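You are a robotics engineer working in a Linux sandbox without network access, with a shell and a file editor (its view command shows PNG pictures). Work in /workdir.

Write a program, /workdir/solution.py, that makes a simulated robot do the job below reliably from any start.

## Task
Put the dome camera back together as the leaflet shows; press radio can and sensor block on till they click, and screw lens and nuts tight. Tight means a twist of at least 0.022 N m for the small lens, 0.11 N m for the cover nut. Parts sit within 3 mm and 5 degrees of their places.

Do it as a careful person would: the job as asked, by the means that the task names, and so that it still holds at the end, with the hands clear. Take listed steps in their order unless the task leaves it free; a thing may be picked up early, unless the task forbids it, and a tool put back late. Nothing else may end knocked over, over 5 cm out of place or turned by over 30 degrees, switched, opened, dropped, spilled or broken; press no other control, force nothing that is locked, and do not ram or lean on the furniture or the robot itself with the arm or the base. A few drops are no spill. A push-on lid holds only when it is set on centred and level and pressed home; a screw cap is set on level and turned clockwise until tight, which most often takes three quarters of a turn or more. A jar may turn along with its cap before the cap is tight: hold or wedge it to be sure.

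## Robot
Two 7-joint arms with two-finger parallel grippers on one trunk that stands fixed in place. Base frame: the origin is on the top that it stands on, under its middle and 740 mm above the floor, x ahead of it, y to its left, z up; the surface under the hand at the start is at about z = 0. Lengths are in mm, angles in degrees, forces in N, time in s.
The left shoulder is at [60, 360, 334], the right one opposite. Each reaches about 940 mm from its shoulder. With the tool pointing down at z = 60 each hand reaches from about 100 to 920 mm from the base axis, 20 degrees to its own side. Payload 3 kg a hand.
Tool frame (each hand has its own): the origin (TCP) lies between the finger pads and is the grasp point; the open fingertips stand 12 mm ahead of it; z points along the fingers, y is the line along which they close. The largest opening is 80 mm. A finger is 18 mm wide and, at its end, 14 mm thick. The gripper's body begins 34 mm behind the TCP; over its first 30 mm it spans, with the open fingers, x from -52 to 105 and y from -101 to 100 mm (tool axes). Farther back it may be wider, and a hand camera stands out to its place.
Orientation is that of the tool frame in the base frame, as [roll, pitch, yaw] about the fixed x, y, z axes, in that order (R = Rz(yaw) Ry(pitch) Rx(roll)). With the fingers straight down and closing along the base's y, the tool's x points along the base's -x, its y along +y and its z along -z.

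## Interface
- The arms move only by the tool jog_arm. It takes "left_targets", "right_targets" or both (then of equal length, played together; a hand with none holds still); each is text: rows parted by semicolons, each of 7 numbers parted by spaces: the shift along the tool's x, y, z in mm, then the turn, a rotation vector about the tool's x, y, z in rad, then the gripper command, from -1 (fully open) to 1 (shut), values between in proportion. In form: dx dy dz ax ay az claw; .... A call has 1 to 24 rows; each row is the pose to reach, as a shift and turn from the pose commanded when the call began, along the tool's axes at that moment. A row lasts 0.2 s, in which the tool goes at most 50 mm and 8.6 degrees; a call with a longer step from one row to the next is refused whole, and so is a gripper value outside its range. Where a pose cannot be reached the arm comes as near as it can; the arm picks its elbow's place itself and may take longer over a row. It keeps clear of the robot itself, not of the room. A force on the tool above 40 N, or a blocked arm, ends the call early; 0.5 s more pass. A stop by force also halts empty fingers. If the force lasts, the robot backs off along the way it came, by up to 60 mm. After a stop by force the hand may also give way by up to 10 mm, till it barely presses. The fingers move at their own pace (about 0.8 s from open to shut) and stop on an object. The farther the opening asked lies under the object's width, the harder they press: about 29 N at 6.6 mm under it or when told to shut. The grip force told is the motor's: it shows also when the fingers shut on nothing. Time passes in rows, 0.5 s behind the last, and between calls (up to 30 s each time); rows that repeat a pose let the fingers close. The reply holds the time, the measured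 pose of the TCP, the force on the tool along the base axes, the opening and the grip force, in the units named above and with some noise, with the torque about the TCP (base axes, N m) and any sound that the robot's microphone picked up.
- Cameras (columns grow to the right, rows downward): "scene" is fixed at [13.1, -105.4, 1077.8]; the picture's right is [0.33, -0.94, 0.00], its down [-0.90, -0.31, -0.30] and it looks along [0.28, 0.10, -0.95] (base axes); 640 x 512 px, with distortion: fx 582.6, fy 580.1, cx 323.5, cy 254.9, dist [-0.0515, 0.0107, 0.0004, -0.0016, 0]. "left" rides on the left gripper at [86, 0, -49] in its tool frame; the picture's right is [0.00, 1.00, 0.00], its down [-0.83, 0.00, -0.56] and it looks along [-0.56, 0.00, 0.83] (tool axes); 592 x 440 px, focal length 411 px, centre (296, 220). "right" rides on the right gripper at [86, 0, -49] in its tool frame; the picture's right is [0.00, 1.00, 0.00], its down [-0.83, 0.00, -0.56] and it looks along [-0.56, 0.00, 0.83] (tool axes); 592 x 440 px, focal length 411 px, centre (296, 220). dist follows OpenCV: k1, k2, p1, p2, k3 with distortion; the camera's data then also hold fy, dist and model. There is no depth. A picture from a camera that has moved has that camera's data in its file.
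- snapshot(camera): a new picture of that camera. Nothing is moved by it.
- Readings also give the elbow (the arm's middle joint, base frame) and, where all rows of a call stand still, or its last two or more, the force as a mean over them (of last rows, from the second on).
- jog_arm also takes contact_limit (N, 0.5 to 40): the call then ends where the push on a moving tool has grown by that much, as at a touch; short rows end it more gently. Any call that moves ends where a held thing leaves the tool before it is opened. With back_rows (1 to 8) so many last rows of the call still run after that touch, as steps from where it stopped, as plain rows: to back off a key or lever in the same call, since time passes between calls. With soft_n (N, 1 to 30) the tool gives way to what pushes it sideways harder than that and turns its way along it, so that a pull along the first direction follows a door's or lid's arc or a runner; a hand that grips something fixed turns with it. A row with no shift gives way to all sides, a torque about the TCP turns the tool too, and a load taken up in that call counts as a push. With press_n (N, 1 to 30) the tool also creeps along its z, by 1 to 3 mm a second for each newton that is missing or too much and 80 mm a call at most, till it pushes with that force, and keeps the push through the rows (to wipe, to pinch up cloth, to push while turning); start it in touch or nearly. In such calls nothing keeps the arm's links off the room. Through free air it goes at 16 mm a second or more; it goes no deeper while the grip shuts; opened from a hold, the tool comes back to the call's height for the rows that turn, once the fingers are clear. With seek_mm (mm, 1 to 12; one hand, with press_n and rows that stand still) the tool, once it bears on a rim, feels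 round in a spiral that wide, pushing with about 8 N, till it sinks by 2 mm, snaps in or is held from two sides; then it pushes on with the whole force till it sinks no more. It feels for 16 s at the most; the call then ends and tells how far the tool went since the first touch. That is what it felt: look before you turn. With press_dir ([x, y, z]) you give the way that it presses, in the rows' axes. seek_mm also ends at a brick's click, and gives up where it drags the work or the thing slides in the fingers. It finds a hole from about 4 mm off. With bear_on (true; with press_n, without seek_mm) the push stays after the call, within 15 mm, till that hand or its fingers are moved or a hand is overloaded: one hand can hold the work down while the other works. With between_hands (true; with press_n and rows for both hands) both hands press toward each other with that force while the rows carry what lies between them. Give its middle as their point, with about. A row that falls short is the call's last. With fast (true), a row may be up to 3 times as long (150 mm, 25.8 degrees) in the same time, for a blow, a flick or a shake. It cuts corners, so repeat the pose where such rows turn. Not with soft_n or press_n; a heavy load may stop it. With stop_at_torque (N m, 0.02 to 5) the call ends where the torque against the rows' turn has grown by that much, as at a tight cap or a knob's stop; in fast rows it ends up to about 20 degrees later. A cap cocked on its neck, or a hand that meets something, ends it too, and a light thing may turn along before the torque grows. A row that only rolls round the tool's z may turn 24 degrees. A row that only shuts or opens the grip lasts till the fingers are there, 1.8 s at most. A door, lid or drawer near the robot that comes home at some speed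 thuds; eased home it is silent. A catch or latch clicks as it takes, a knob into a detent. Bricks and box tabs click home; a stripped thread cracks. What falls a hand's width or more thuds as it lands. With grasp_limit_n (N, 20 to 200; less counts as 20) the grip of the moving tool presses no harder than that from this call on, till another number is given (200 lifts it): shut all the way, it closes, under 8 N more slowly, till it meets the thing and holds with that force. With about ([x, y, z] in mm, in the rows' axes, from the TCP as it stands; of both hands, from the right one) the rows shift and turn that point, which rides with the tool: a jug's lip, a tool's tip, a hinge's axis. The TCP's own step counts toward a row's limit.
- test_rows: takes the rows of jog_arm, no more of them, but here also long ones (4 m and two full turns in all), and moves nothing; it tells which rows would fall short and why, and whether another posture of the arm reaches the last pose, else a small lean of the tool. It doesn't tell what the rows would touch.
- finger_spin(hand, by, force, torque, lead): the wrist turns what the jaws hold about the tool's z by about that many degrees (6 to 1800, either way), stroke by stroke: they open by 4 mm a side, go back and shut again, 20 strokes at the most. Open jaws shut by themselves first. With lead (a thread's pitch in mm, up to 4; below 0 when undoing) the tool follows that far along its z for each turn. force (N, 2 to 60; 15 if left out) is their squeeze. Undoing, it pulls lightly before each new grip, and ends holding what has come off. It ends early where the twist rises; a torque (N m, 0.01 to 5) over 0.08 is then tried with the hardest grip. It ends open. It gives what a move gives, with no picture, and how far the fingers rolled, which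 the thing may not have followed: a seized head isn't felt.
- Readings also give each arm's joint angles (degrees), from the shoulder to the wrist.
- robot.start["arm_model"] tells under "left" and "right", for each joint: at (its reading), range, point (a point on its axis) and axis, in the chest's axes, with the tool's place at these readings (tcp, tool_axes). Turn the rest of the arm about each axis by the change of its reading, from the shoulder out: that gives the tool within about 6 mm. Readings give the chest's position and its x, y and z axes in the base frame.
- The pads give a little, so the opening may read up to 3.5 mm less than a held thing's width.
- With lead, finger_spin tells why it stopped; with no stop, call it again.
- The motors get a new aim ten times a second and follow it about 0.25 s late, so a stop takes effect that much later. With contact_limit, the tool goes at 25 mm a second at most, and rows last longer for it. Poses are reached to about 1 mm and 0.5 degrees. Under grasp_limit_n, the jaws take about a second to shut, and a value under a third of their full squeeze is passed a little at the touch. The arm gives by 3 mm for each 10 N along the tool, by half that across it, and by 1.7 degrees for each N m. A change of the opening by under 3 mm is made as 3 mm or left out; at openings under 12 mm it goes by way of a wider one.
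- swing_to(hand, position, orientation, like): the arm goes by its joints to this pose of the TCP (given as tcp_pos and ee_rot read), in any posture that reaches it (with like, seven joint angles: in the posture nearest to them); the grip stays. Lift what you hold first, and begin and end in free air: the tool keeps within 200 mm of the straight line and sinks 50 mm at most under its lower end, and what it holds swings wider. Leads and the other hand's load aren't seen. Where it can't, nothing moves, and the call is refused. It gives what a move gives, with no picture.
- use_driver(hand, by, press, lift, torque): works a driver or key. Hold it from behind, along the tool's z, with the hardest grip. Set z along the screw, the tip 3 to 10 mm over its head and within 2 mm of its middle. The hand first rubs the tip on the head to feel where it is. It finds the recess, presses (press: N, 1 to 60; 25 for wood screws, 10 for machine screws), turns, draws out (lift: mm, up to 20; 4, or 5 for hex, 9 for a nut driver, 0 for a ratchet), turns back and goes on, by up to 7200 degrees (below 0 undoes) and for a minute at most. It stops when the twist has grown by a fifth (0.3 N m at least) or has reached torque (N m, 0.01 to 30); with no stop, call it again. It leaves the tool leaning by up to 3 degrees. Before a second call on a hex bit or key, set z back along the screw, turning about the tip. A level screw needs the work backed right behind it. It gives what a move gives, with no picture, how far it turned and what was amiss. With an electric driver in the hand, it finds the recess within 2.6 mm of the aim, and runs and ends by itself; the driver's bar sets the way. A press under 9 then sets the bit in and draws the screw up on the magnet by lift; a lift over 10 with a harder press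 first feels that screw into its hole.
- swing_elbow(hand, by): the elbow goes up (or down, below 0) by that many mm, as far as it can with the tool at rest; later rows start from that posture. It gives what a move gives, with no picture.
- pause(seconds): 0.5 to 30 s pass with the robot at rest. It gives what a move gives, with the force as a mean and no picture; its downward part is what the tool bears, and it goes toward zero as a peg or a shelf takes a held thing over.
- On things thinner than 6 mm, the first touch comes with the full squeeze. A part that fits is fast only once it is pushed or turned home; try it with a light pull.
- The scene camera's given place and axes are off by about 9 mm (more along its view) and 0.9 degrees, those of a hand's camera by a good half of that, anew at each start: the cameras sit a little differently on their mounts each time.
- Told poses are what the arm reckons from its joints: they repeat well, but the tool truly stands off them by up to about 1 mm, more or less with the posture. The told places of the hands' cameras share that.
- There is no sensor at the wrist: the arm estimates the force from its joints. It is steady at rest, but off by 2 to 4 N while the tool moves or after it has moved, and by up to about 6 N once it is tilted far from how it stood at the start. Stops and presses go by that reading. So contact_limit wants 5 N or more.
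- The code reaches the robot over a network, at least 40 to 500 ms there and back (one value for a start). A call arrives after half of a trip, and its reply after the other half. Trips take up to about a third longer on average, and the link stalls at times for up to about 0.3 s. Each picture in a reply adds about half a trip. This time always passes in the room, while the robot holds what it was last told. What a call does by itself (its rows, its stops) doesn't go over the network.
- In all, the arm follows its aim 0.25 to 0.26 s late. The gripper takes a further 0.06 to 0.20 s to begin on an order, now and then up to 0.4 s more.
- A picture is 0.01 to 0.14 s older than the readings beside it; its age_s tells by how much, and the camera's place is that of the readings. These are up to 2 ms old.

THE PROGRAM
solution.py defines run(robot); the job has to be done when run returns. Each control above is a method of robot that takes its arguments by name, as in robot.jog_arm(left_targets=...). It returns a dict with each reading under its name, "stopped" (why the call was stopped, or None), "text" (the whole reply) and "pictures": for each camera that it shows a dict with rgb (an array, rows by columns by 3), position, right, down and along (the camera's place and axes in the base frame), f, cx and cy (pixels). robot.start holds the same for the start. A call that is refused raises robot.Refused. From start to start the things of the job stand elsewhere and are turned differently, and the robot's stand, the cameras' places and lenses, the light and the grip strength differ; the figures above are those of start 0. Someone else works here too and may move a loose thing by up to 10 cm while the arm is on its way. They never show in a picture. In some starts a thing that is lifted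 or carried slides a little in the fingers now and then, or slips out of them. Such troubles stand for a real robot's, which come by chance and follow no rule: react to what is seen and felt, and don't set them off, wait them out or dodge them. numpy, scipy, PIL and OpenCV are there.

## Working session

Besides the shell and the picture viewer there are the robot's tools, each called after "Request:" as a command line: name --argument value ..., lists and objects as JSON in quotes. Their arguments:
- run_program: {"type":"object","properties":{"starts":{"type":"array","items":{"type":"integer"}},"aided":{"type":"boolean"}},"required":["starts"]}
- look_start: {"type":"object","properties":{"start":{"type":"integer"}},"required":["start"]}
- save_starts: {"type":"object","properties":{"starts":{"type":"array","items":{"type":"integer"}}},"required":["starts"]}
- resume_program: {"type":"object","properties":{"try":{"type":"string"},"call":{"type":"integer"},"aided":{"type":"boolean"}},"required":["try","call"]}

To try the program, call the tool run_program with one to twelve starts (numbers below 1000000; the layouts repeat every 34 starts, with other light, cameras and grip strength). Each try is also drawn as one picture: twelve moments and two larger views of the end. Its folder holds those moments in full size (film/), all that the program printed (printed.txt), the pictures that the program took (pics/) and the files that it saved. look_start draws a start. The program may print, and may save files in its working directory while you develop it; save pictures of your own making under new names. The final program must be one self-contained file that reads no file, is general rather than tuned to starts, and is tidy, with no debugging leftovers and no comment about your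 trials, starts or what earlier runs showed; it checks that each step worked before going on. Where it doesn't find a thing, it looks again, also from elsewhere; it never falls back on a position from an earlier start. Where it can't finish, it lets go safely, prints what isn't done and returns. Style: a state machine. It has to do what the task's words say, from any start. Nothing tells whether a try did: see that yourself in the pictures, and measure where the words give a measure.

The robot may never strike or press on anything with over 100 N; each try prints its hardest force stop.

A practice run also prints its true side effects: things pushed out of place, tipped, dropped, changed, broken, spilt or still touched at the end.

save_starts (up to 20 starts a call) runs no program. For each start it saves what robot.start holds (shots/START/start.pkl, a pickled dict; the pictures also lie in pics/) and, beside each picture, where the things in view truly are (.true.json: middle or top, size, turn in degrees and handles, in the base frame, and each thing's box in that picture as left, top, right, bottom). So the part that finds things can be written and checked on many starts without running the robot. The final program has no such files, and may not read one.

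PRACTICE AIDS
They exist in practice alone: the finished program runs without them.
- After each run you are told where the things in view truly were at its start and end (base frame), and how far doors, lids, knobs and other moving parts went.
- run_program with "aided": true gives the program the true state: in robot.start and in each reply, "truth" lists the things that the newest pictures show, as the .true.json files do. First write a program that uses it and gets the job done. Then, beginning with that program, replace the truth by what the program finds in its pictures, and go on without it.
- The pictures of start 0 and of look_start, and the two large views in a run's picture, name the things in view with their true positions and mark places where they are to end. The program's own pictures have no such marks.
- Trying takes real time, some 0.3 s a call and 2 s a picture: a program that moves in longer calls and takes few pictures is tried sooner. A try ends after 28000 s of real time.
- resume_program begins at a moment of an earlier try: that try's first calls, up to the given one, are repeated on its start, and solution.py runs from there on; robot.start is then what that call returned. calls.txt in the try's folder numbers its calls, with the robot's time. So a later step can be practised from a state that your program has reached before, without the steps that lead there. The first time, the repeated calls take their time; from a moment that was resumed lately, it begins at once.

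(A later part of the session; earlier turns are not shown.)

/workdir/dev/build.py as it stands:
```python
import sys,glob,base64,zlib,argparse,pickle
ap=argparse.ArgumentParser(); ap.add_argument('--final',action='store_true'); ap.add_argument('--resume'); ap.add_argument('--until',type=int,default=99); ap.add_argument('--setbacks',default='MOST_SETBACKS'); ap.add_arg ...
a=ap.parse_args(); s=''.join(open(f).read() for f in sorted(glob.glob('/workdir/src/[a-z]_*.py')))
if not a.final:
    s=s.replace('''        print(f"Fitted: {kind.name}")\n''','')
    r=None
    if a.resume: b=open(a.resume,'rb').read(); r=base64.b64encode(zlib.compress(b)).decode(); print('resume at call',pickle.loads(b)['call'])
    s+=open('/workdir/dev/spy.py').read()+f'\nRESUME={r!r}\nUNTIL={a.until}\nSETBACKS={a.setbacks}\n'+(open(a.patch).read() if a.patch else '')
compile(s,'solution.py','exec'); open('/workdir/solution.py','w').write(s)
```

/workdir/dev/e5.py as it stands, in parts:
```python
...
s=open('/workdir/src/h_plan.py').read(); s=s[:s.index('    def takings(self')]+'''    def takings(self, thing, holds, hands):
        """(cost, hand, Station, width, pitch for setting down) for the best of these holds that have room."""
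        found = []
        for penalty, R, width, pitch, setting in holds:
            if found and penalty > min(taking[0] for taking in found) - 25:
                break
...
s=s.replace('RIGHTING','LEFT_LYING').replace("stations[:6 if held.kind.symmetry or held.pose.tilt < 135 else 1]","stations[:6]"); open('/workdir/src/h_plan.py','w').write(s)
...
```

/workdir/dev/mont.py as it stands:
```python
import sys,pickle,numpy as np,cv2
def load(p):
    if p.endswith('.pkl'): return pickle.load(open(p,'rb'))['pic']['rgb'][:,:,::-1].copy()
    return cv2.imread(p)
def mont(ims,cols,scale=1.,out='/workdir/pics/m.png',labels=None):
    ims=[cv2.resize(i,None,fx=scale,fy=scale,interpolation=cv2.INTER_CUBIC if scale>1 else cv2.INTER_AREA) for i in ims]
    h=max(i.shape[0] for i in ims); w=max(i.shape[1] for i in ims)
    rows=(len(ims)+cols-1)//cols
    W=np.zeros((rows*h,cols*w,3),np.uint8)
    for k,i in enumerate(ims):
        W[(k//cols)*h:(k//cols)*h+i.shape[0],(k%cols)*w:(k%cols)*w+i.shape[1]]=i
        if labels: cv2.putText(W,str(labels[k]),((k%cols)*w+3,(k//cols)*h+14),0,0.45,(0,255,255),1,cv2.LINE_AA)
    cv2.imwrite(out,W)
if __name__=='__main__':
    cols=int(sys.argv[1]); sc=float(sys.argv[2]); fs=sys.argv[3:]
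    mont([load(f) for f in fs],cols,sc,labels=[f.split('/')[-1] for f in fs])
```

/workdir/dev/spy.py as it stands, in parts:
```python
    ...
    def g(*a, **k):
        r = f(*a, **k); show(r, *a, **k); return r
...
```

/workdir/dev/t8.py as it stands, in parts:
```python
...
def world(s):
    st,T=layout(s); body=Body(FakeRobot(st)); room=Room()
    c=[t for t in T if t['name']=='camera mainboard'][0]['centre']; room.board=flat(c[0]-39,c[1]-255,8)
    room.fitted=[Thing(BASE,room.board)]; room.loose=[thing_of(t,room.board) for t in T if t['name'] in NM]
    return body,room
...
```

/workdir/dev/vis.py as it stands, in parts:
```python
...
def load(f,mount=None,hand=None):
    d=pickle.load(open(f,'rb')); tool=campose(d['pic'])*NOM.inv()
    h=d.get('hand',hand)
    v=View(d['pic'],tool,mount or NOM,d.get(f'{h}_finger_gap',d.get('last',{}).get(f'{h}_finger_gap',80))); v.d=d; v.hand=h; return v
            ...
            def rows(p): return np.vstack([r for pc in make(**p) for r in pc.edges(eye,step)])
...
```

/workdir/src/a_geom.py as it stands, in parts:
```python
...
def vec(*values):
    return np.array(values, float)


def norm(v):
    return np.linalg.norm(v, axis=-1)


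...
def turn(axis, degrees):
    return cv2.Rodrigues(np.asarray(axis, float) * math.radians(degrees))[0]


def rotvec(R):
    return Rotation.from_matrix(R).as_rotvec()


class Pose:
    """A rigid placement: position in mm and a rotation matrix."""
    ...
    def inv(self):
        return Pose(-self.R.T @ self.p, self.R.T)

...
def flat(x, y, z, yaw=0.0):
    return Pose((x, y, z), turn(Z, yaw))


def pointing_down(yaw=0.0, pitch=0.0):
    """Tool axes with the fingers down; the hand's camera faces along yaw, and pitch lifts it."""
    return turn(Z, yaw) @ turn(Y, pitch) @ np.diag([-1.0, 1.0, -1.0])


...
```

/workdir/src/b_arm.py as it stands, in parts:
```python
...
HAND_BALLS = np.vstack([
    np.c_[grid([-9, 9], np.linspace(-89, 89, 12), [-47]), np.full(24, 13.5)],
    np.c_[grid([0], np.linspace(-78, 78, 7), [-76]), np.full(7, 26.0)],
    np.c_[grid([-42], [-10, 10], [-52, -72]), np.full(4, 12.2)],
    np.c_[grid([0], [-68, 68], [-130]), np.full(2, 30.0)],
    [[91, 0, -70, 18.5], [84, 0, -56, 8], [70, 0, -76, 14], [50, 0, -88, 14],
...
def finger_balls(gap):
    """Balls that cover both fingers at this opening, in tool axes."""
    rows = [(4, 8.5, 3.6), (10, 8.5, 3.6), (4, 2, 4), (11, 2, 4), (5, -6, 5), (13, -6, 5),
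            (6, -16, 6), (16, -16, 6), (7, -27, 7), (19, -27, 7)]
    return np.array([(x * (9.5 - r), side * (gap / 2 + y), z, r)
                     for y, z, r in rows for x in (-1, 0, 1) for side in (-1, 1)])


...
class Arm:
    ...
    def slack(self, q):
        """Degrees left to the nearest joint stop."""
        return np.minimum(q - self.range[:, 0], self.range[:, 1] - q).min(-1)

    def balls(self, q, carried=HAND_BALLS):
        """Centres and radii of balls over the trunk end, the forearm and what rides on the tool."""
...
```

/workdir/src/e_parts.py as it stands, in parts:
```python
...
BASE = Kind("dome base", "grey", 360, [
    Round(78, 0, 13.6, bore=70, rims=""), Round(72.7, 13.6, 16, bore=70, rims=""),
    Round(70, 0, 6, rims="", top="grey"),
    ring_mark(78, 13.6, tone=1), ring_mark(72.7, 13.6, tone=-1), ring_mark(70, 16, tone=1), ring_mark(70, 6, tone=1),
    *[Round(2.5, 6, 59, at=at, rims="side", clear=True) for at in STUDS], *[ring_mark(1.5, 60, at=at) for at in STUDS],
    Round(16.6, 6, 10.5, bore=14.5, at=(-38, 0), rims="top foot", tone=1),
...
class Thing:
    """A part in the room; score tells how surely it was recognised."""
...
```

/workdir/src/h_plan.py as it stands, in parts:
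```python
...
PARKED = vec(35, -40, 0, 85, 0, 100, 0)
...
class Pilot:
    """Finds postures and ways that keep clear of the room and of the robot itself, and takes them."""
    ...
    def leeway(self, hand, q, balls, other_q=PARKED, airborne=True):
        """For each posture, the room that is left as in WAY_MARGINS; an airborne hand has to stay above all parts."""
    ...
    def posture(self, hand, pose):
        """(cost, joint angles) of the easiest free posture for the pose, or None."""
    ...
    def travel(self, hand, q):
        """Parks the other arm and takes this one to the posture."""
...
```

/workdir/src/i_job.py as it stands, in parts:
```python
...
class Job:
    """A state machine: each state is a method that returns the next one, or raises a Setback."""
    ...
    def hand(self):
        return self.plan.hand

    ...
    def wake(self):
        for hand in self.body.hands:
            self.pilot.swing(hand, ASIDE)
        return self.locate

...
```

```bash
cd /workdir/dev; cat > t60.py <<'EOF'
from t8 import *
body,room=world(19); Pi=Pilot(body,room); hand=body.hands[0]; room.loose=[]
def P(p,r): return Pose(p,Rotation.from_euler('xyz',r,degrees=True).as_matrix())
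for p,r in (([231.8,-336.1,122.2],[-158.9,-48.1,143.6]),([187.2,-339.8,44.8],[-158.9,-48.1,143.6]),([184.2,-340.1,39.6],[-158.9,-48.1,143.6]),([175.2,-341.2,23.5],[-158.9,-48.1,143.6]),([195.7,-352.9,121.9],[161.8,-49.2,-134.8]),([187.4,-339.7,122.3],[-158.9,-48.1,143.6]),([185.9,-342.1,17.4],[180,31.2,.4])):
    pose=P(p,r); f=Pi.posture(hand,pose)
    if not f: print(p,None); continue
    c,q=f; print(p,round(c),q.round(),hand.arm.slack(q).round(),Pi.leeway(hand,q,HAND_BALLS,airborne=False).round(1))
    ce,ra=hand.arm.balls(q); oc,orr=body.hands[1].arm.balls(PARKED)
    D=norm(ce[0][:,None]-oc[0][None])-ra[:,None]-orr[None]; D[:10]=999
    for k in np.argsort(D.ravel())[:2]:
        i,j=np.unravel_index(k,D.shape); print('    ',i,ce[0][i].round(),ra[i],j,oc[0][j].round(),orr[j],D[i,j].round(1))
EOF
python3 t60.py; cat p_col.py p_low.py; ls ../runs | tr '\n' ' '
```

```text
[231.8, -336.1, 122.2] 53 [ 63.  75.   3.  33.  39. 103.  36.] 24.0 [[124.8 179.5 171.8  67.3 288.9]]
     61 [ 237. -309.  234.] 18.5 5 [  60. -360.  209.] 60.0 107.3
     61 [ 237. -309.  234.] 18.5 6 [  60. -360.  264.] 60.0 108.1
[187.2, -339.8, 44.8] 84 [63. 77. 12. 42. 31. 91. 34.] 22.0 [[114.8 181.6  96.2  22.2 291.7]]
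     61 [ 192. -312.  156.] 18.5 4 [  60. -360.  164.] 60.0 62.2
     61 [ 192. -312.  156.] 18.5 3 [  60. -360.  129.] 60.0 64.6
[184.2, -340.1, 39.6] 94 [63. 77. 12. 42. 31. 90. 34.] 22.0 [[112.7 181.7  91.1  19.7 291.7]]
     61 [ 189. -313.  151.] 18.5 4 [  60. -360.  164.] 60.0 59.7
     61 [ 189. -313.  151.] 18.5 3 [  60. -360.  129.] 60.0 60.8
[175.2, -341.2, 23.5] 197 [65. 79. 11. 41. 32. 90. 34.] 20.0 [[104.7 181.9  75.3  10.4 291.6]]
     61 [ 180. -314.  135.] 18.5 3 [  60. -360.  129.] 60.0 50.4
     61 [ 180. -314.  135.] 18.5 4 [  60. -360.  164.] 60.0 53.5
[195.7, -352.9, 121.9] 72 [29. 69. 57. 85. -0. 49. 99.] 20.0 [[233.4 192.6 138.1  29.  260.1]]
     61 [ 205. -375.  234.] 18.5 5 [  60. -360.  209.] 60.0 69.0
     61 [ 205. -375.  234.] 18.5 6 [  60. -360.  264.] 60.0 69.9
[187.4, -339.7, 122.3] 77 [58. 67. 21. 51. 25. 91. 38.] 32.0 [[145.7 197.5 169.7  24.4 291.2]]
     61 [ 193. -312.  234.] 18.5 5 [  60. -360.  209.] 60.0 64.4
     61 [ 193. -312.  234.] 18.5 6 [  60. -360.  264.] 60.0 65.5
[185.9, -342.1, 17.4] 330 [  52.   66.   32.   72.   -0.   57. -111.] 33.0 [[172.6 197.   90.6   5.8 273. ]]
     57 [ 177. -352.   84.] 12.2 1 [  60. -360.   69.] 60.0 45.8
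     57 [ 177. -352.   84.] 12.2 2 [  60. -360.   99.] 60.0 45.9

def run(robot):
    _N['model'] = robot.start['arm_model']; J = _N['job'] = Job(robot); J.wake(); P = J.pilot; D = []
    hand = J.body.hands[0]; S = hand.arm.shoulder * (1, 1, 0); shown = 0
    for az in (-20, -80):
      u = turn(Z, az) @ X
      for gap in (30, 60) if az == -20 else (30,):
        for pitch in (-35, -24, 0, 36, 54, 65, 80) if gap == 30 else (-35, 54, 80):
          for rel in range(-60, 61, 15) if pitch else range(-180, 180, 15):
            for yaw in (az + rel, az + rel + 180):
                R = pointing_down(yaw, pitch)
                if R[:, 2] @ u <= 1e-6: break
            far = Pose(S + 270 * u + 25 * Z, R); near = Pose(S + 70 * u + 25 * Z, R)
            now = hand.pose
            rows = [now.inv() * p for p in (Pose(S + 400 * u + 250 * Z, pointing_down(az + 180)), far.shifted(100 * Z), far, near)]
            text = "; ".join(" ".join(f"{v:.4f}" for v in (*s.p, *rotvec(s.R), 1 - 2 * gap / 80)) for s in rows)
            try: r = robot.test_rows(left_targets=text)
            except robot.Refused as e: print(e); continue
            if shown < 3: print(r['text'][:500]); shown += 1
            D.append((az, gap, pitch, rel, far.p, R, near.p, r['text']))
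    pickle.dump(D, open('col.pkl', 'wb')); print(len(D))

def run(robot):
    _N['model'] = robot.start['arm_model']; J = _N['job'] = Job(robot); J.wake(); P = J.pilot
    hand = J.body.hands[0]; J.room.board = flat(300, -5, 8); J.room.fitted = [Thing(BASE, J.room.board)]
    for pitch in (0, 54, 62, 70, -30, -35, -42, -50):
        R = pointing_down(180 if pitch > 0 else 0, pitch); b = outfit(40); low = -(b[:, :3] @ R[2] - b[:, 3]).min()
        pose = Pose((600, 500, low + 90), R); f = P.posture(hand, pose)
        if not f: print(pitch, 'none'); continue
        P.travel(hand, f[1]); hand.grip(40); hand.go(pose.shifted(-75 * Z)); hand.settle()
        s = hand.move(pose.shifted(-125 * Z), stride=1.5, contact_limit=6); hand.settle()
        print(pitch, 'model', round(low, 1), 'real', hand.pose.p[2].round(1), hand.read('wrist_force'), hand.read('torque'), str(s)[:40])
        hand.go(pose)
002_start1 004_start0 005_start0 006_start0 007_start0 008_start0 008_start11 008_start17 008_start2 008_start23 008_start24 008_start25 008_start5 009_start0 009_start17 009_start23 009_start5 010_start23 011_start1 011_start14 011_start22 011_start4 012_start1 013_start1 014_start1 015_start1 016_start1 017_start1 018_start1 018_start14 018_start22 018_start4 019_start1 020_start2 020_start23 020_start4 020_start9 021_start1 021_start14 021_start22 021_start9 022_start1 022_start9 023_start1 023_start9 024_start17 024_start2 024_start23 024_start31 025_start17 025_start2 025_start24 025_start31 026_start2 027_start2 028_start0 028_start11 028_start13 028_start19 028_start26 028_start28 028_start5 028_start6 029_start0 030_start18 031_start18 032_start35 032_start37 032_start41 032_start42 032_start44 032_start47 032_start52 032_start53 033_start18 034_start53 035_start46 035_start48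 035_start49 035_start50 035_start54 035_start55 035_start86 035_start87 
```

```bash
cd /workdir/dev; ls -t t*.py | head -8; for f in $(grep -l "col.pkl" t*.py); do echo "## $f"; cat $f; done; head -c 1200 ../runs/031_start18/printed.txt; head -c 900 ../runs/030_start18/printed.txt
```

```text
t60.py
t59.py
t58.py
t63.py
t62.py
t61.py
t57.py
t56.py
0 model 12.1 real 12.2 [-0.4 -0.2  1.7] [-0.01  0.08  0.09] stopped in row 12 (left hand): the force
54 model 16.4 real 15.5 [1.2 2.3 1.4] [-0.33  0.31  0.17] stopped in row 14 (left hand): the force
62 model 25.7 real 24.5 [-0.1  2.9  0.8] [-0.31  0.23  0.12] stopped in row 14 (left hand): the force
70 model 34.7 real 33.1 [-0.4  3.   0.1] [-0.23  0.31  0.03] stopped in row 14 (left hand): the force
-30 model 13.9 real 15.2 [-1.   1.6 -0.5] [-0.29 -0.04  0.05] stopped in row 11 (left hand): the force
-35 model 14.9 real 14.9 [ 0.8  1.5 -0.9] [-0.27  0.04  0.15] stopped in row 13 (left hand): the force
-42 model 28.9 real 26.8 [0.6 1.8 2.4] [-0.36  0.32  0.01] stopped in row 15 (left hand): the force
-50 model 44.7 real 40.6 [1.2 2.1 2.9] [-0.15  0.49  0.18] stopped in row 16 (left hand): the forcehead: cannot open '../runs/030_start18/printed.txt' for reading: No such file or directory
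```

```bash
cd /workdir/dev; cat t61.py t62.py t63.py | cut -c1-220; ls ../runs/030_start18 ../runs/029_start0; python3 - <<'EOF'
import pickle,glob
for f in glob.glob('/workdir/runs/*/col.pkl'):
    D=pickle.load(open(f,'rb')); print(f,len(D)); print(D[5][-1][:900])
EOF
```

```text
from t8 import *
import base64,zlib
body,room=world(18); 
d=pickle.load(open('../runs/032_start52/state11.pkl','rb'))
st=body.reading; st['arm_model']=d['model']; body=Body(FakeRobot(st)); room.board=Pose(d['board'])
room.fitted=[th(t) for t in d['fitted']]
P=Pilot(body,room); h=body.hands[1]
st['left_joint angles']=PARKED
for a,b in ((vec(-112,-43,-44,167,-7,92,32),vec(-27,4,24,159,-3,65,1)),(vec(39,-17,5,148,-8,82,-13),vec(-114,-32,-26,165,0,91,19))):
  for seed in range(3):
    st['right_joint angles']=a; P.refused=[np.zeros(7)]*seed
    r=P.route(h,b); print(seed,[x.round().tolist() for x in r])
    p=a
    for x in r:
        Q=np.linspace(p,x,21); T=h.arm.frames(Q)[2]; u=unit(T[-1]-T[0]); dev=norm(np.cross(T-T[0],u)).max()
        print('   ',T[-1].round(),'dev',dev.round(),'sink',(min(T[0,2],T[-1,2])-T[:,2].min()).round(),'lee',P.leeway(h,Q,outfit(80)).min(0).round()); p=x
from vis import *
v=loadv('../runs/034_start53/v016.pkl'); ims=[cv2.resize(draw(v,[(COVER.shape,v.tool*v.held.pose)],2),(592,440))]
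for n in (139,140,211):
    v=loadv(f'../runs/034_start53/v{n:03d}.pkl')
    P=NUT.resting(turn(Z,-91)@turn(X,90),vec(170,-342,0),0)
    c=v.project(P(NUT.middle)[None])[0].astype(int)
    im=draw(v,[],3); im=cv2.copyMakeBorder(im,220,220,296,296,0)[3*c[1]:3*c[1]+440,3*c[0]:3*c[0]+592]; ims.append(im); print(c)
mont(ims,2)
from vis import *
P=NUT.resting(turn(Z,-91)@turn(X,90),vec(170,-342,0),0); m=P(NUT.middle)
for run,rng in (('032_start53',range(13,22)),('034_start53',range(20,142))):
  for n in rng:
    v=loadv(f'../runs/{run}/v{n:03d}.pkl')
    if v.shows(m[None],border=10)[0] and v.d['state'] in ('survey','search'):
        ts=[t for t in spot_things(v,[NUT],v.room) if norm(t.middle-m)<15]
        print(run,n,v.d['state'],v.d['hand'],v.camera.p.round(),v.project(m).round(),[(round(t.score,2),round(t.pose.tilt)) for t in ts], round(sought(NUT.looks,v,P,4)[0]/0.7,2))
for n in (139,140,211):
    v=loadv(f'../runs/034_start53/v{n:03d}.pkl')
    print(n,[round(sought(NUT.looks,v,NUT.resting(turn(Z,y)@turn(X,90),m,0),5)[0]/0.7,2) for y in range(-131,-50,5)])
../runs/029_start0:
calls.txt
col.pkl
film
film.png
log.txt
pics
printed.txt
solution.py

../runs/030_start18:
pics
/workdir/runs/029_start0/col.pkl 183
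left hand would fall short: row 1, 2, 3, 4 (row 1: the arm would meet the robot's body; short by 62.0 mm and 19.0 degrees; no clear posture reaches the last pose from here)
```

```bash
cd /workdir/dev; cat > p_col2.py <<'EOF'

def run(robot):
    _N['model'] = robot.start['arm_model']; J = _N['job'] = Job(robot); J.wake(); P = J.pilot; D = []
    hand = J.body.hands[0]; J.room.board = flat(300, -5, 8); J.room.fitted = [Thing(BASE, J.room.board)]
    for S, azs in ((vec(60, -360, 0), (9, 60)), (vec(60, 360, 0), (-20, -70))):
      for az in azs:
        u = turn(Z, az) @ X
        for pitch in (-35, -24, 0, 36, 51):
          for rel in (-35, 0, 35) if pitch else (0, 90):
            for yaw in (az + rel, az + rel + 180):
                R = pointing_down(yaw, pitch)
                if R[:, 2] @ u < -1e-6 or (not pitch and R[:, 0] @ u > -1e-6): break
            far = Pose(S + 250 * u + 130 * Z, R); f = P.posture(hand, far)
            if not f: continue
            try: P.travel(hand, f[1])
            except Setback as e: continue
            for z in (25, 120):
                now = hand.pose; a = Pose(S + 250 * u + z * Z, R); b = Pose(S + 70 * u + z * Z, R)
                text = "; ".join(" ".join(f"{v:.4f}" for v in (*s.p, *rotvec(s.R), 0.2)) for s in (now.inv() * a, now.inv() * b))
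                try: r = robot.test_rows(left_targets=text)
                except robot.Refused as e: print(e); continue
                D.append((S, az, pitch, rel, z, R, u, hand.q, r['text']))
    pickle.dump(D, open('col.pkl', 'wb')); print(len(D), D[0][-1])
EOF
python3 build.py --patch p_col2.py
```

```text
(no output)
```

Request:
run_program --starts '[0]' --aided true

```text
start 0: the program ran to its end; ended at 204 s after 185 calls; force stops 0; side effects: none; picture: runs/036_start0/film.png
truly, at the start (base frame, mm): power board middle [230.0, 241.0, 17.0], turned -82.0 degrees; desiccant block middle [184.0, 299.0, 12.0], turned -134.0 degrees; small loudspeaker middle [429.0, 120.0, 14.0], turned -167.0 degrees; brass spacer middle [302.0, 171.0, 18.0], turned 96.0 degrees; brass spacer middle [167.0, 206.0, 10.0], turned -107.0 degrees; brass spacer middle [211.0, 405.0, 18.0], turned -118.0 degrees; camera mainboard middle [339.0, 300.0, 20.0], turned -90.0 degrees; infrared ring middle [245.0, -90.0, 18.0], turned -90.0 degrees; lens hood middle [323.0, -125.0, 13.0], turned -152.0 degrees; black liner middle [385.0, -100.0, 20.0], turned -90.0 degrees; clear bubble middle [470.0, -100.0, 27.0], turned -90.0 degrees; dome cover middle [419.0, -295.0, 30.0], turned 45.0 degrees; radio can middle [501.0, 24.0, 14.0], turned -3.0 degrees; sensor block middle [487.0, 196.0, 19.0], turned -16.0 degrees; small lens middle [397.0, 387.0, 17.0], turned 159.0 degrees; cover nut middle [127.0, -86.0, 7.0], turned -65.0 degrees
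truly, at the end (base frame, mm): power board middle [230.0, 241.0, 17.0], turned -82.0 degrees; desiccant block middle [184.0, 299.0, 12.0], turned -134.0 degrees; small loudspeaker middle [429.0, 120.0, 14.0], turned -167.0 degrees; brass spacer middle [167.0, 206.0, 10.0], turned -107.0 degrees; brass spacer middle [211.0, 405.0, 18.0], turned -118.0 degrees; infrared ring middle [245.0, -90.0, 18.0], turned -90.0 degrees; lens hood middle [323.0, -125.0, 13.0], turned -152.0 degrees; black liner middle [385.0, -100.0, 20.0], turned -90.0 degrees; clear bubble middle [470.0, -100.0, 27.0], turned -90.0 degrees; dome cover middle [419.0, -295.0, 30.0], turned 45.0 degrees; radio can middle [501.0, 24.0, 14.0], turned -3.0 degrees; sensor block middle [487.0, 196.0, 19.0], turned -16.0 degrees; small lens middle [397.0, 387.0, 17.0], turned 159.0 degrees; cover nut middle [127.0, -86.0, 7.0], turned -65.0 degrees; cover nut middle [57.0, -130.0, 7.0], turned 59.0 degrees; cover nut middle [274.0, -221.0, 15.0], turned -76.0 degrees
106 left hand would fall short: row 2 (row 2: the arm would meet the robot's body; short by 49.0 mm and 0.0 degrees; no clear posture reaches the last pose from here)
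```

```bash
cd /workdir/dev; cat > t64.py <<'EOF'
from vis import *
import re
D=pickle.load(open('../runs/036_start0/col.pkl','rb'))
for S,az,pitch,rel,z,R,u,q,t in D:
    m=re.findall(r"row (\d): ([^;]*); short by ([\d.]+) mm and ([\d.]+)",t)
    if not m: print(S[1],az,pitch,rel,z,t[:100]); continue
    row,why,mm,deg=m[-1]; d=70+float(mm); pose=Pose(S+d*u+z*Z,R); c=pose(HAND_BALLS[:,:3]); g=norm(c[:,:2]-S[:2])-HAND_BALLS[:,3]; i=g.argmin()
    fb=finger_balls(32); cf=pose(fb[:,:3]); gf=(norm(cf[:,:2]-S[:2])-fb[:,3]).min()
    print('%4d az%3d p%3d rel%3d z%3d'%(S[1],az,pitch,rel,z),row,why[-12:],'tcp',d,deg,'gap %.0f'%g[i],HAND_BALLS[i,:3].round().astype(int).tolist(),'h%.0f'%c[i,2],'f%.0f'%gf)
EOF
python3 t64.py
```

```text
-360 az  9 p-35 rel  0 z 25 2 robot's body tcp 119.0 0.0 gap 103 [-42, -10, -52] h92 f108
-360 az  9 p-35 rel  0 z120 2 robot's body tcp 111.0 0.0 gap 95 [-42, -10, -52] h187 f100
-360 az  9 p-35 rel 35 z 25 2 robot's body tcp 129.0 0.0 gap 107 [-42, -10, -52] h92 f104
-360 az  9 p-35 rel 35 z120 2 robot's body tcp 140.0 0.0 gap 118 [-42, -10, -52] h187 f115
-360 az  9 p-24 rel-35 z 25 2 he other arm tcp 138.0 0.0 gap 106 [-42, 10, -52] h90 f113
-360 az  9 p-24 rel-35 z120 2 he other arm tcp 145.0 0.0 gap 113 [-42, 10, -52] h185 f120
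-360 az  9 p-24 rel  0 z 25 2 robot's body tcp 132.0 0.0 gap 103 [-42, -10, -52] h90 f121
-360 az  9 p-24 rel  0 z120 2 he other arm tcp 109.0 0.0 gap 80 [-42, -10, -52] h185 f99
-360 az  9 p-24 rel 35 z 25 2 robot's body tcp 136.0 0.0 gap 104 [-42, -10, -52] h90 f111
-360 az  9 p-24 rel 35 z120 2 robot's body tcp 139.0 0.0 gap 107 [-42, -10, -52] h185 f114
-360 az  9 p  0 rel  0 z 25 2 he other arm tcp 156.0 0.0 gap 102 [-42, -10, -52] h77 f148
-360 az  9 p  0 rel  0 z120 2 he other arm tcp 136.0 0.0 gap 82 [-42, 10, -52] h172 f128
-360 az  9 p  0 rel 90 z 25 2 robot's body tcp 204.0 0.0 gap 100 [0, 78, -76] h101 f162
-360 az  9 p  0 rel 90 z120 2 he other arm tcp 177.0 0.0 gap 73 [0, 78, -76] h196 f135
-360 az  9 p 36 rel  0 z 25 2 robot's body tcp 152.0 0.0 gap 101 [91, 0, -70] h135 f140
-360 az  9 p 36 rel  0 z120 2 he other arm tcp 121.0 0.0 gap 70 [91, 0, -70] h230 f109
-360 az  9 p 36 rel 35 z 25 2 robot's body tcp 147.0 0.0 gap 103 [91, 0, -70] h135 f121
-360 az  9 p 36 rel 35 z120 2 robot's body tcp 142.0 0.0 gap 98 [91, 0, -70] h230 f117
-360 az  9 p 51 rel  0 z 25 2 robot's body tcp 126.0 0.0 gap 105 [91, 0, -70] h140 f114
-360 az  9 p 51 rel  0 z120 2 robot's body tcp 112.0 0.0 gap 91 [91, 0, -70] h235 f100
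-360 az  9 p 51 rel 35 z 25 2 robot's body tcp 129.0 0.0 gap 108 [91, 0, -70] h140 f103
-360 az  9 p 51 rel 35 z120 2 robot's body tcp 142.0 0.0 gap 121 [91, 0, -70] h235 f116
-360 az 60 p-35 rel-35 z 25 2 robot's body tcp 130.0 0.0 gap 108 [-42, 10, -52] h92 f105
-360 az 60 p-35 rel-35 z120 2 robot's body tcp 142.0 0.0 gap 120 [-42, 10, -52] h187 f117
-360 az 60 p-35 rel  0 z 25 2 robot's body tcp 122.0 0.0 gap 106 [-42, 10, -52] h92 f110
-360 az 60 p-35 rel  0 z120 2 robot's body tcp 112.0 0.0 gap 96 [-42, -10, -52] h187 f101
-360 az 60 p-35 rel 35 z 25 1 he shoulder) tcp 95.0 0.0 gap 73 [-42, -10, -52] h92 f70
-360 az 60 p-35 rel 35 z120 2 robot's body tcp 140.0 0.0 gap 118 [-42, -10, -52] h187 f115
-360 az 60 p-24 rel-35 z 25 2 robot's body tcp 139.0 0.0 gap 107 [-42, 10, -52] h90 f114
-360 az 60 p-24 rel-35 z120 2 robot's body tcp 140.0 0.0 gap 108 [-42, 10, -52] h185 f115
-360 az 60 p-24 rel  0 z 25 2 robot's body tcp 135.0 0.0 gap 106 [-42, -10, -52] h90 f124
-360 az 60 p-24 rel  0 z120 2 robot's body tcp 109.0 0.0 gap 80 [-42, -10, -52] h185 f99
-360 az 60 p-24 rel 35 z 25 2 robot's body tcp 137.0 0.0 gap 105 [-42, -10, -52] h90 f112
-360 az 60 p-24 rel 35 z120 2 robot's body tcp 139.0 0.0 gap 107 [-42, -10, -52] h185 f114
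-360 az 60 p  0 rel  0 z 25 2 robot's body tcp 157.0 0.0 gap 103 [-42, 10, -52] h77 f149
-360 az 60 p  0 rel  0 z120 2 he other arm tcp 122.0 0.0 gap 68 [-42, 10, -52] h172 f114
-360 az 60 p  0 rel 90 z 25 2 robot's body tcp 206.0 0.0 gap 102 [0, 78, -76] h101 f164
-360 az 60 p  0 rel 90 z120 2 he other arm tcp 170.0 0.0 gap 66 [0, 78, -76] h196 f128
-360 az 60 p 36 rel-35 z 25 2 robot's body tcp 150.0 0.0 gap 106 [91, 0, -70] h135 f124
-360 az 60 p 36 rel-35 z120 2 robot's body tcp 142.0 0.0 gap 98 [91, 0, -70] h230 f117
-360 az 60 p 36 rel  0 z 25 2 robot's body tcp 153.0 0.0 gap 102 [91, 0, -70] h135 f141
-360 az 60 p 36 rel  0 z120 2 he other arm tcp 111.0 0.0 gap 60 [91, 0, -70] h230 f100
-360 az 60 p 36 rel 35 z 25 1 he shoulder) tcp 111.0 0.0 gap 68 [91, 0, -70] h135 f86
-360 az 60 p 36 rel 35 z120 2 robot's body tcp 142.0 0.0 gap 98 [91, 0, -70] h230 f117
-360 az 60 p 51 rel-35 z 25 2 robot's body tcp 130.0 0.0 gap 109 [91, 0, -70] h140 f104
-360 az 60 p 51 rel-35 z120 2 robot's body tcp 143.0 0.0 gap 122 [91, 0, -70] h235 f117
-360 az 60 p 51 rel  0 z 25 2 robot's body tcp 128.0 0.0 gap 107 [91, 0, -70] h140 f116
-360 az 60 p 51 rel  0 z120 2 robot's body tcp 112.0 0.0 gap 91 [91, 0, -70] h235 f100
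-360 az 60 p 51 rel 35 z 25 2 robot's body tcp 130.0 0.0 gap 109 [91, 0, -70] h140 f104
-360 az 60 p 51 rel 35 z120 2 robot's body tcp 142.0 0.0 gap 121 [91, 0, -70] h235 f116
 360 az-20 p-35 rel-35 z 25 2 he shoulder) tcp 148.0 0.0 gap 126 [-42, 10, -52] h92 f123
 360 az-20 p-35 rel-35 z120 2 robot's body tcp 157.0 0.0 gap 135 [-9, 89, -47] h164 f131
 360 az-20 p-35 rel  0 z 25 2 he shoulder) tcp 148.0 0.0 gap 132 [-42, 10, -52] h92 f136
 360 az-20 p-35 rel  0 z120 2 robot's body tcp 147.0 0.0 gap 131 [-42, -10, -52] h187 f135
 360 az-20 p-35 rel 35 z 25 2 he shoulder) tcp 125.0 0.0 gap 103 [-42, -10, -52] h92 f100
 360 az-20 p-35 rel 35 z120 2 he shoulder) tcp 147.0 0.0 gap 125 [-42, -10, -52] h187 f122
 360 az-20 p-24 rel-35 z 25 2 robot's body tcp 188.0 0.0 gap 152 [-9, 89, -47] h72 f163
 360 az-20 p-24 rel-35 z120 2 he shoulder) tcp 212.0 0.0 gap 174 [-9, 89, -47] h167 f187
 360 az-20 p-24 rel  0 z 25 2 he shoulder) tcp 193.0 0.0 gap 164 [-42, -10, -52] h90 f182
 360 az-20 p-24 rel  0 z120 2 robot's body tcp 194.0 0.0 gap 165 [-42, -10, -52] h185 f183
 360 az-20 p-24 rel 35 z 25 2 he shoulder) tcp 157.0 0.0 gap 125 [-42, -10, -52] h90 f132
 360 az-20 p-24 rel 35 z120 2 robot's body tcp 187.0 0.0 gap 152 [-9, -89, -47] h167 f162
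 360 az-20 p  0 rel  0 z 25 2 robot's body tcp 156.0 0.0 gap 102 [-42, -10, -52] h77 f148
 360 az-20 p  0 rel  0 z120 2 robot's body tcp 183.0 0.0 gap 129 [-42, -10, -52] h172 f175
 360 az-20 p  0 rel 90 z 25 2 robot's body tcp 204.0 0.0 gap 100 [0, 78, -76] h101 f162
 360 az-20 p  0 rel 90 z120 2 robot's body tcp 199.0 0.0 gap 95 [0, 78, -76] h196 f157
 360 az-20 p 36 rel-35 z 25 2 he shoulder) tcp 147.0 0.0 gap 103 [91, 0, -70] h135 f121
 360 az-20 p 36 rel-35 z120 2 robot's body tcp 139.0 0.0 gap 95 [91, 0, -70] h230 f114
 360 az-20 p 36 rel  0 z 25 2 robot's body tcp 152.0 0.0 gap 101 [91, 0, -70] h135 f140
 360 az-20 p 36 rel  0 z120 2 robot's body tcp 129.0 0.0 gap 78 [91, 0, -70] h230 f117
 360 az-20 p 36 rel 35 z 25 2 he shoulder) tcp 149.0 0.0 gap 105 [91, 0, -70] h135 f123
 360 az-20 p 36 rel 35 z120 2 robot's body tcp 145.0 0.0 gap 101 [91, 0, -70] h230 f119
 360 az-20 p 51 rel-35 z 25 2 robot's body tcp 130.0 0.0 gap 109 [91, 0, -70] h140 f104
 360 az-20 p 51 rel-35 z120 2 robot's body tcp 142.0 0.0 gap 121 [91, 0, -70] h235 f116
 360 az-20 p 51 rel  0 z 25 2 robot's body tcp 126.0 0.0 gap 105 [91, 0, -70] h140 f114
 360 az-20 p 51 rel  0 z120 2 he shoulder) tcp 112.0 0.0 gap 91 [91, 0, -70] h235 f100
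 360 az-20 p 51 rel 35 z 25 2 robot's body tcp 129.0 0.0 gap 108 [91, 0, -70] h140 f103
 360 az-20 p 51 rel 35 z120 2 robot's body tcp 139.0 0.0 gap 118 [91, 0, -70] h235 f113
 360 az-70 p-35 rel-35 z 25 2 he shoulder) tcp 148.0 0.0 gap 126 [-42, 10, -52] h92 f123
 360 az-70 p-35 rel-35 z120 2 robot's body tcp 157.0 0.0 gap 135 [-9, 89, -47] h164 f131
 360 az-70 p-35 rel  0 z 25 2 he shoulder) tcp 149.0 0.0 gap 133 [-42, -10, -52] h92 f137
 360 az-70 p-35 rel  0 z120 2 robot's body tcp 147.0 0.0 gap 131 [-42, -10, -52] h187 f135
 360 az-70 p-35 rel 35 z 25 2 he shoulder) tcp 145.0 0.0 gap 123 [-42, -10, -52] h92 f120
 360 az-70 p-35 rel 35 z120 2 he shoulder) tcp 143.0 0.0 gap 121 [-42, -10, -52] h187 f118
 360 az-70 p-24 rel-35 z 25 2 robot's body tcp 187.0 0.0 gap 152 [-9, 89, -47] h72 f162
 360 az-70 p-24 rel-35 z120 2 he shoulder) tcp 212.0 0.0 gap 174 [-9, 89, -47] h167 f187
 360 az-70 p-24 rel  0 z 25 2 he shoulder) tcp 193.0 0.0 gap 164 [-42, -10, -52] h90 f182
 360 az-70 p-24 rel  0 z120 2 robot's body tcp 188.0 0.0 gap 159 [-42, 10, -52] h185 f177
 360 az-70 p-24 rel 35 z 25 2 he shoulder) tcp 157.0 0.0 gap 125 [-42, -10, -52] h90 f132
 360 az-70 p-24 rel 35 z120 2 he shoulder) tcp 178.0 0.0 gap 144 [-9, -89, -47] h167 f153
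 360 az-70 p  0 rel  0 z 25 2 robot's body tcp 156.0 0.0 gap 102 [-42, 10, -52] h77 f148
 360 az-70 p  0 rel  0 z120 2 robot's body tcp 180.0 0.0 gap 126 [-42, -10, -52] h172 f172
 360 az-70 p  0 rel 90 z 25 2 robot's body tcp 205.0 0.0 gap 101 [0, 78, -76] h101 f163
 360 az-70 p  0 rel 90 z120 2 robot's body tcp 181.0 0.0 gap 77 [0, 78, -76] h196 f139
 360 az-70 p 36 rel-35 z 25 2 robot's body tcp 150.0 0.0 gap 106 [91, 0, -70] h135 f124
 360 az-70 p 36 rel-35 z120 2 robot's body tcp 154.0 0.0 gap 110 [91, 0, -70] h230 f128
 360 az-70 p 36 rel  0 z 25 2 robot's body tcp 153.0 0.0 gap 102 [91, 0, -70] h135 f141
 360 az-70 p 36 rel  0 z120 2 he shoulder) tcp 116.0 0.0 gap 65 [91, 0, -70] h230 f104
 360 az-70 p 36 rel 35 z 25 2 he shoulder) tcp 149.0 0.0 gap 105 [91, 0, -70] h135 f123
 360 az-70 p 36 rel 35 z120 2 robot's body tcp 140.0 0.0 gap 96 [91, 0, -70] h230 f115
 360 az-70 p 51 rel-35 z 25 2 robot's body tcp 130.0 0.0 gap 109 [91, 0, -70] h140 f104
 360 az-70 p 51 rel-35 z120 2 robot's body tcp 139.0 0.0 gap 118 [91, 0, -70] h235 f113
 360 az-70 p 51 rel  0 z 25 2 robot's body tcp 126.0 0.0 gap 105 [91, 0, -70] h140 f114
 360 az-70 p 51 rel  0 z120 2 he shoulder) tcp 112.0 0.0 gap 91 [91, 0, -70] h235 f100
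 360 az-70 p 51 rel 35 z 25 2 robot's body tcp 129.0 0.0 gap 108 [91, 0, -70] h140 f103
 360 az-70 p 51 rel 35 z120 2 robot's body tcp 142.0 0.0 gap 121 [91, 0, -70] h235 f116
```

```bash
cd /workdir/dev; cat > t65.py <<'EOF'
from vis import *
import re
from scipy.optimize import least_squares
D=pickle.load(open('../runs/036_start0/col.pkl','rb')); rows=[]
for S,az,pitch,rel,z,R,u,q,t in D:
    m=re.findall(r"row (\d): ([^;]*); short by ([\d.]+) mm and ([\d.]+)",t)
    row,why,mm,deg=m[-1]
    if row=='2' and (S[1]<0 or pitch>0) and 'other arm' not in why: rows.append((S,az,pitch,rel,z,R,u,70+float(mm)))
def limit(r,a,b,zc,rad,x=0):
    S,az,pitch,rel,z,R,u,d=r; ds=np.arange(90,230,.25); t=S+ds[:,None]*u+z*Z
    jaw=np.min([norm(t+R@vec(x,s*a,b)-S-zc*Z) for s in (-1,1)],0)-rad
    body=(norm((t[:,None]+HAND_BALLS[:,:3]@R.T)[...,:2]-S[:2])-HAND_BALLS[:,3]).min(1)-103.5
    return np.interp(0,jaw[jaw.argmin():],ds[jaw.argmin():]),np.interp(0,body[body.argmin():],ds[body.argmin():])
sel=[r for r in rows if r[2] and (r[4]==120 and (r[3] or r[2] in(-35,51,-24)) or r[4]==25 and r[3] and r[2] in (-35,51))]
f=least_squares(lambda p:[limit(r,*p)[0]-r[-1] for r in sel],[45,0,85,125],loss='soft_l1',diff_step=None); print(f.x,np.round(f.fun))
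for r in rows:
    j,b=limit(r,*f.x); print(r[0][1],r[1:5],r[-1],'jaw %.0f body %.0f'%(j,b),'  err %.0f'%(r[-1]-max(j,b)))
def P(p,r): return Pose(p,Rotation.from_euler('xyz',r,degrees=True).as_matrix())
a,b,zc,rad=f.x
for p,r in (([187.2,-339.8,44.8],[-158.9,-48.1,143.6]),([195.7,-352.9,121.9],[161.8,-49.2,-134.8]),([187.4,-339.7,122.3],[-158.9,-48.1,143.6]),([187.6,-339.7,85],[-158.9,-48.1,143.6]),([185.9,-342.1,17.4],[180,31.2,.4]),([190.1,-289.3,95.8],[-177.4,33.9,73.6])):
    print(p,[round(norm(P(p,r)(vec(0,s*a,b))-(60,-360,zc))-rad,1) for s in (-1,1)])
EOF
python3 t65.py
```

```text
[ 46.28   4.87  82.64 122.5 ] [  0.  -1.   1.   1.  -1.  -0.   1.  -0.  -2.  -1.  -1.   1.   0.   2.   1.  -1.  -1.  -0.  -1.  -0.  -0.  -0.   2.  -4.  -0.  -0.  -0.   1.   3. -13.   1.  -0.   3.
  -0.   1.  -0.]
-360.0 (9, -35, 0, 25) 119.0 jaw 98 body 120   err -1
-360.0 (9, -35, 0, 120) 111.0 jaw 111 body 120   err -9
-360.0 (9, -35, 35, 25) 129.0 jaw 128 body 125   err 1
-360.0 (9, -35, 35, 120) 140.0 jaw 141 body 125   err -1
-360.0 (9, -24, 0, 25) 132.0 jaw 97 body 132   err -0
-360.0 (9, -24, 35, 25) 136.0 jaw 127 body 136   err 0
-360.0 (9, -24, 35, 120) 139.0 jaw 140 body 136   err -1
-360.0 (9, 0, 90, 25) 204.0 jaw 152 body 208   err -4
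-360.0 (9, 36, 0, 25) 152.0 jaw 98 body 154   err -2
-360.0 (9, 36, 35, 25) 147.0 jaw 128 body 147   err -0
-360.0 (9, 36, 35, 120) 142.0 jaw 141 body 147   err -5
-360.0 (9, 51, 0, 25) 126.0 jaw 100 body 125   err 1
-360.0 (9, 51, 0, 120) 112.0 jaw 112 body 125   err -13
-360.0 (9, 51, 35, 25) 129.0 jaw 130 body 124   err -1
-360.0 (9, 51, 35, 120) 142.0 jaw 142 body 124   err 0
-360.0 (60, -35, -35, 25) 130.0 jaw 128 body 125   err 2
-360.0 (60, -35, -35, 120) 142.0 jaw 141 body 125   err 1
-360.0 (60, -35, 0, 25) 122.0 jaw 98 body 120   err 2
-360.0 (60, -35, 0, 120) 112.0 jaw 111 body 120   err -8
-360.0 (60, -35, 35, 120) 140.0 jaw 141 body 125   err -1
-360.0 (60, -24, -35, 25) 139.0 jaw 127 body 136   err 3
-360.0 (60, -24, -35, 120) 140.0 jaw 140 body 136   err -0
-360.0 (60, -24, 0, 25) 135.0 jaw 97 body 132   err 3
-360.0 (60, -24, 0, 120) 109.0 jaw 111 body 132   err -23
-360.0 (60, -24, 35, 25) 137.0 jaw 127 body 136   err 1
-360.0 (60, -24, 35, 120) 139.0 jaw 140 body 136   err -1
-360.0 (60, 0, 0, 25) 157.0 jaw 95 body 157   err -0
-360.0 (60, 0, 90, 25) 206.0 jaw 152 body 208   err -2
-360.0 (60, 36, -35, 25) 150.0 jaw 128 body 147   err 3
-360.0 (60, 36, -35, 120) 142.0 jaw 141 body 147   err -5
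-360.0 (60, 36, 0, 25) 153.0 jaw 98 body 154   err -1
-360.0 (60, 36, 35, 120) 142.0 jaw 141 body 147   err -5
-360.0 (60, 51, -35, 25) 130.0 jaw 130 body 124   err 0
-360.0 (60, 51, -35, 120) 143.0 jaw 142 body 124   err 1
-360.0 (60, 51, 0, 25) 128.0 jaw 100 body 125   err 3
-360.0 (60, 51, 0, 120) 112.0 jaw 112 body 125   err -13
-360.0 (60, 51, 35, 25) 130.0 jaw 130 body 124   err 0
-360.0 (60, 51, 35, 120) 142.0 jaw 142 body 124   err 0
360.0 (-20, 36, -35, 25) 147.0 jaw 128 body 147   err -0
360.0 (-20, 36, -35, 120) 139.0 jaw 141 body 147   err -8
360.0 (-20, 36, 0, 25) 152.0 jaw 98 body 154   err -2
360.0 (-20, 36, 0, 120) 129.0 jaw 111 body 154   err -25
360.0 (-20, 36, 35, 25) 149.0 jaw 128 body 147   err 2
360.0 (-20, 36, 35, 120) 145.0 jaw 141 body 147   err -2
360.0 (-20, 51, -35, 25) 130.0 jaw 130 body 124   err 0
360.0 (-20, 51, -35, 120) 142.0 jaw 142 body 124   err 0
360.0 (-20, 51, 0, 25) 126.0 jaw 100 body 125   err 1
360.0 (-20, 51, 0, 120) 112.0 jaw 112 body 125   err -13
360.0 (-20, 51, 35, 25) 129.0 jaw 130 body 124   err -1
360.0 (-20, 51, 35, 120) 139.0 jaw 142 body 124   err -3
360.0 (-70, 36, -35, 25) 150.0 jaw 128 body 147   err 3
360.0 (-70, 36, -35, 120) 154.0 jaw 141 body 147   err 7
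360.0 (-70, 36, 0, 25) 153.0 jaw 98 body 154   err -1
360.0 (-70, 36, 0, 120) 116.0 jaw 111 body 154   err -38
360.0 (-70, 36, 35, 25) 149.0 jaw 128 body 147   err 2
360.0 (-70, 36, 35, 120) 140.0 jaw 141 body 147   err -7
360.0 (-70, 51, -35, 25) 130.0 jaw 130 body 124   err 0
360.0 (-70, 51, -35, 120) 139.0 jaw 142 body 124   err -3
360.0 (-70, 51, 0, 25) 126.0 jaw 100 body 125   err 1
360.0 (-70, 51, 0, 120) 112.0 jaw 112 body 125   err -13
360.0 (-70, 51, 35, 25) 129.0 jaw 130 body 124   err -1
360.0 (-70, 51, 35, 120) 142.0 jaw 142 body 124   err 0
[187.2, -339.8, 44.8] [np.float64(-8.7), np.float64(38.8)]
[195.7, -352.9, 121.9] [np.float64(38.8), np.float64(3.5)]
[187.4, -339.7, 122.3] [np.float64(-2.5), np.float64(32.5)]
[187.6, -339.7, 85] [np.float64(-11.8), np.float64(31.0)]
[185.9, -342.1, 17.4] [np.float64(32.7), np.float64(22.2)]
[190.1, -289.3, 95.8] [np.float64(-3.6), np.float64(59.0)]
```

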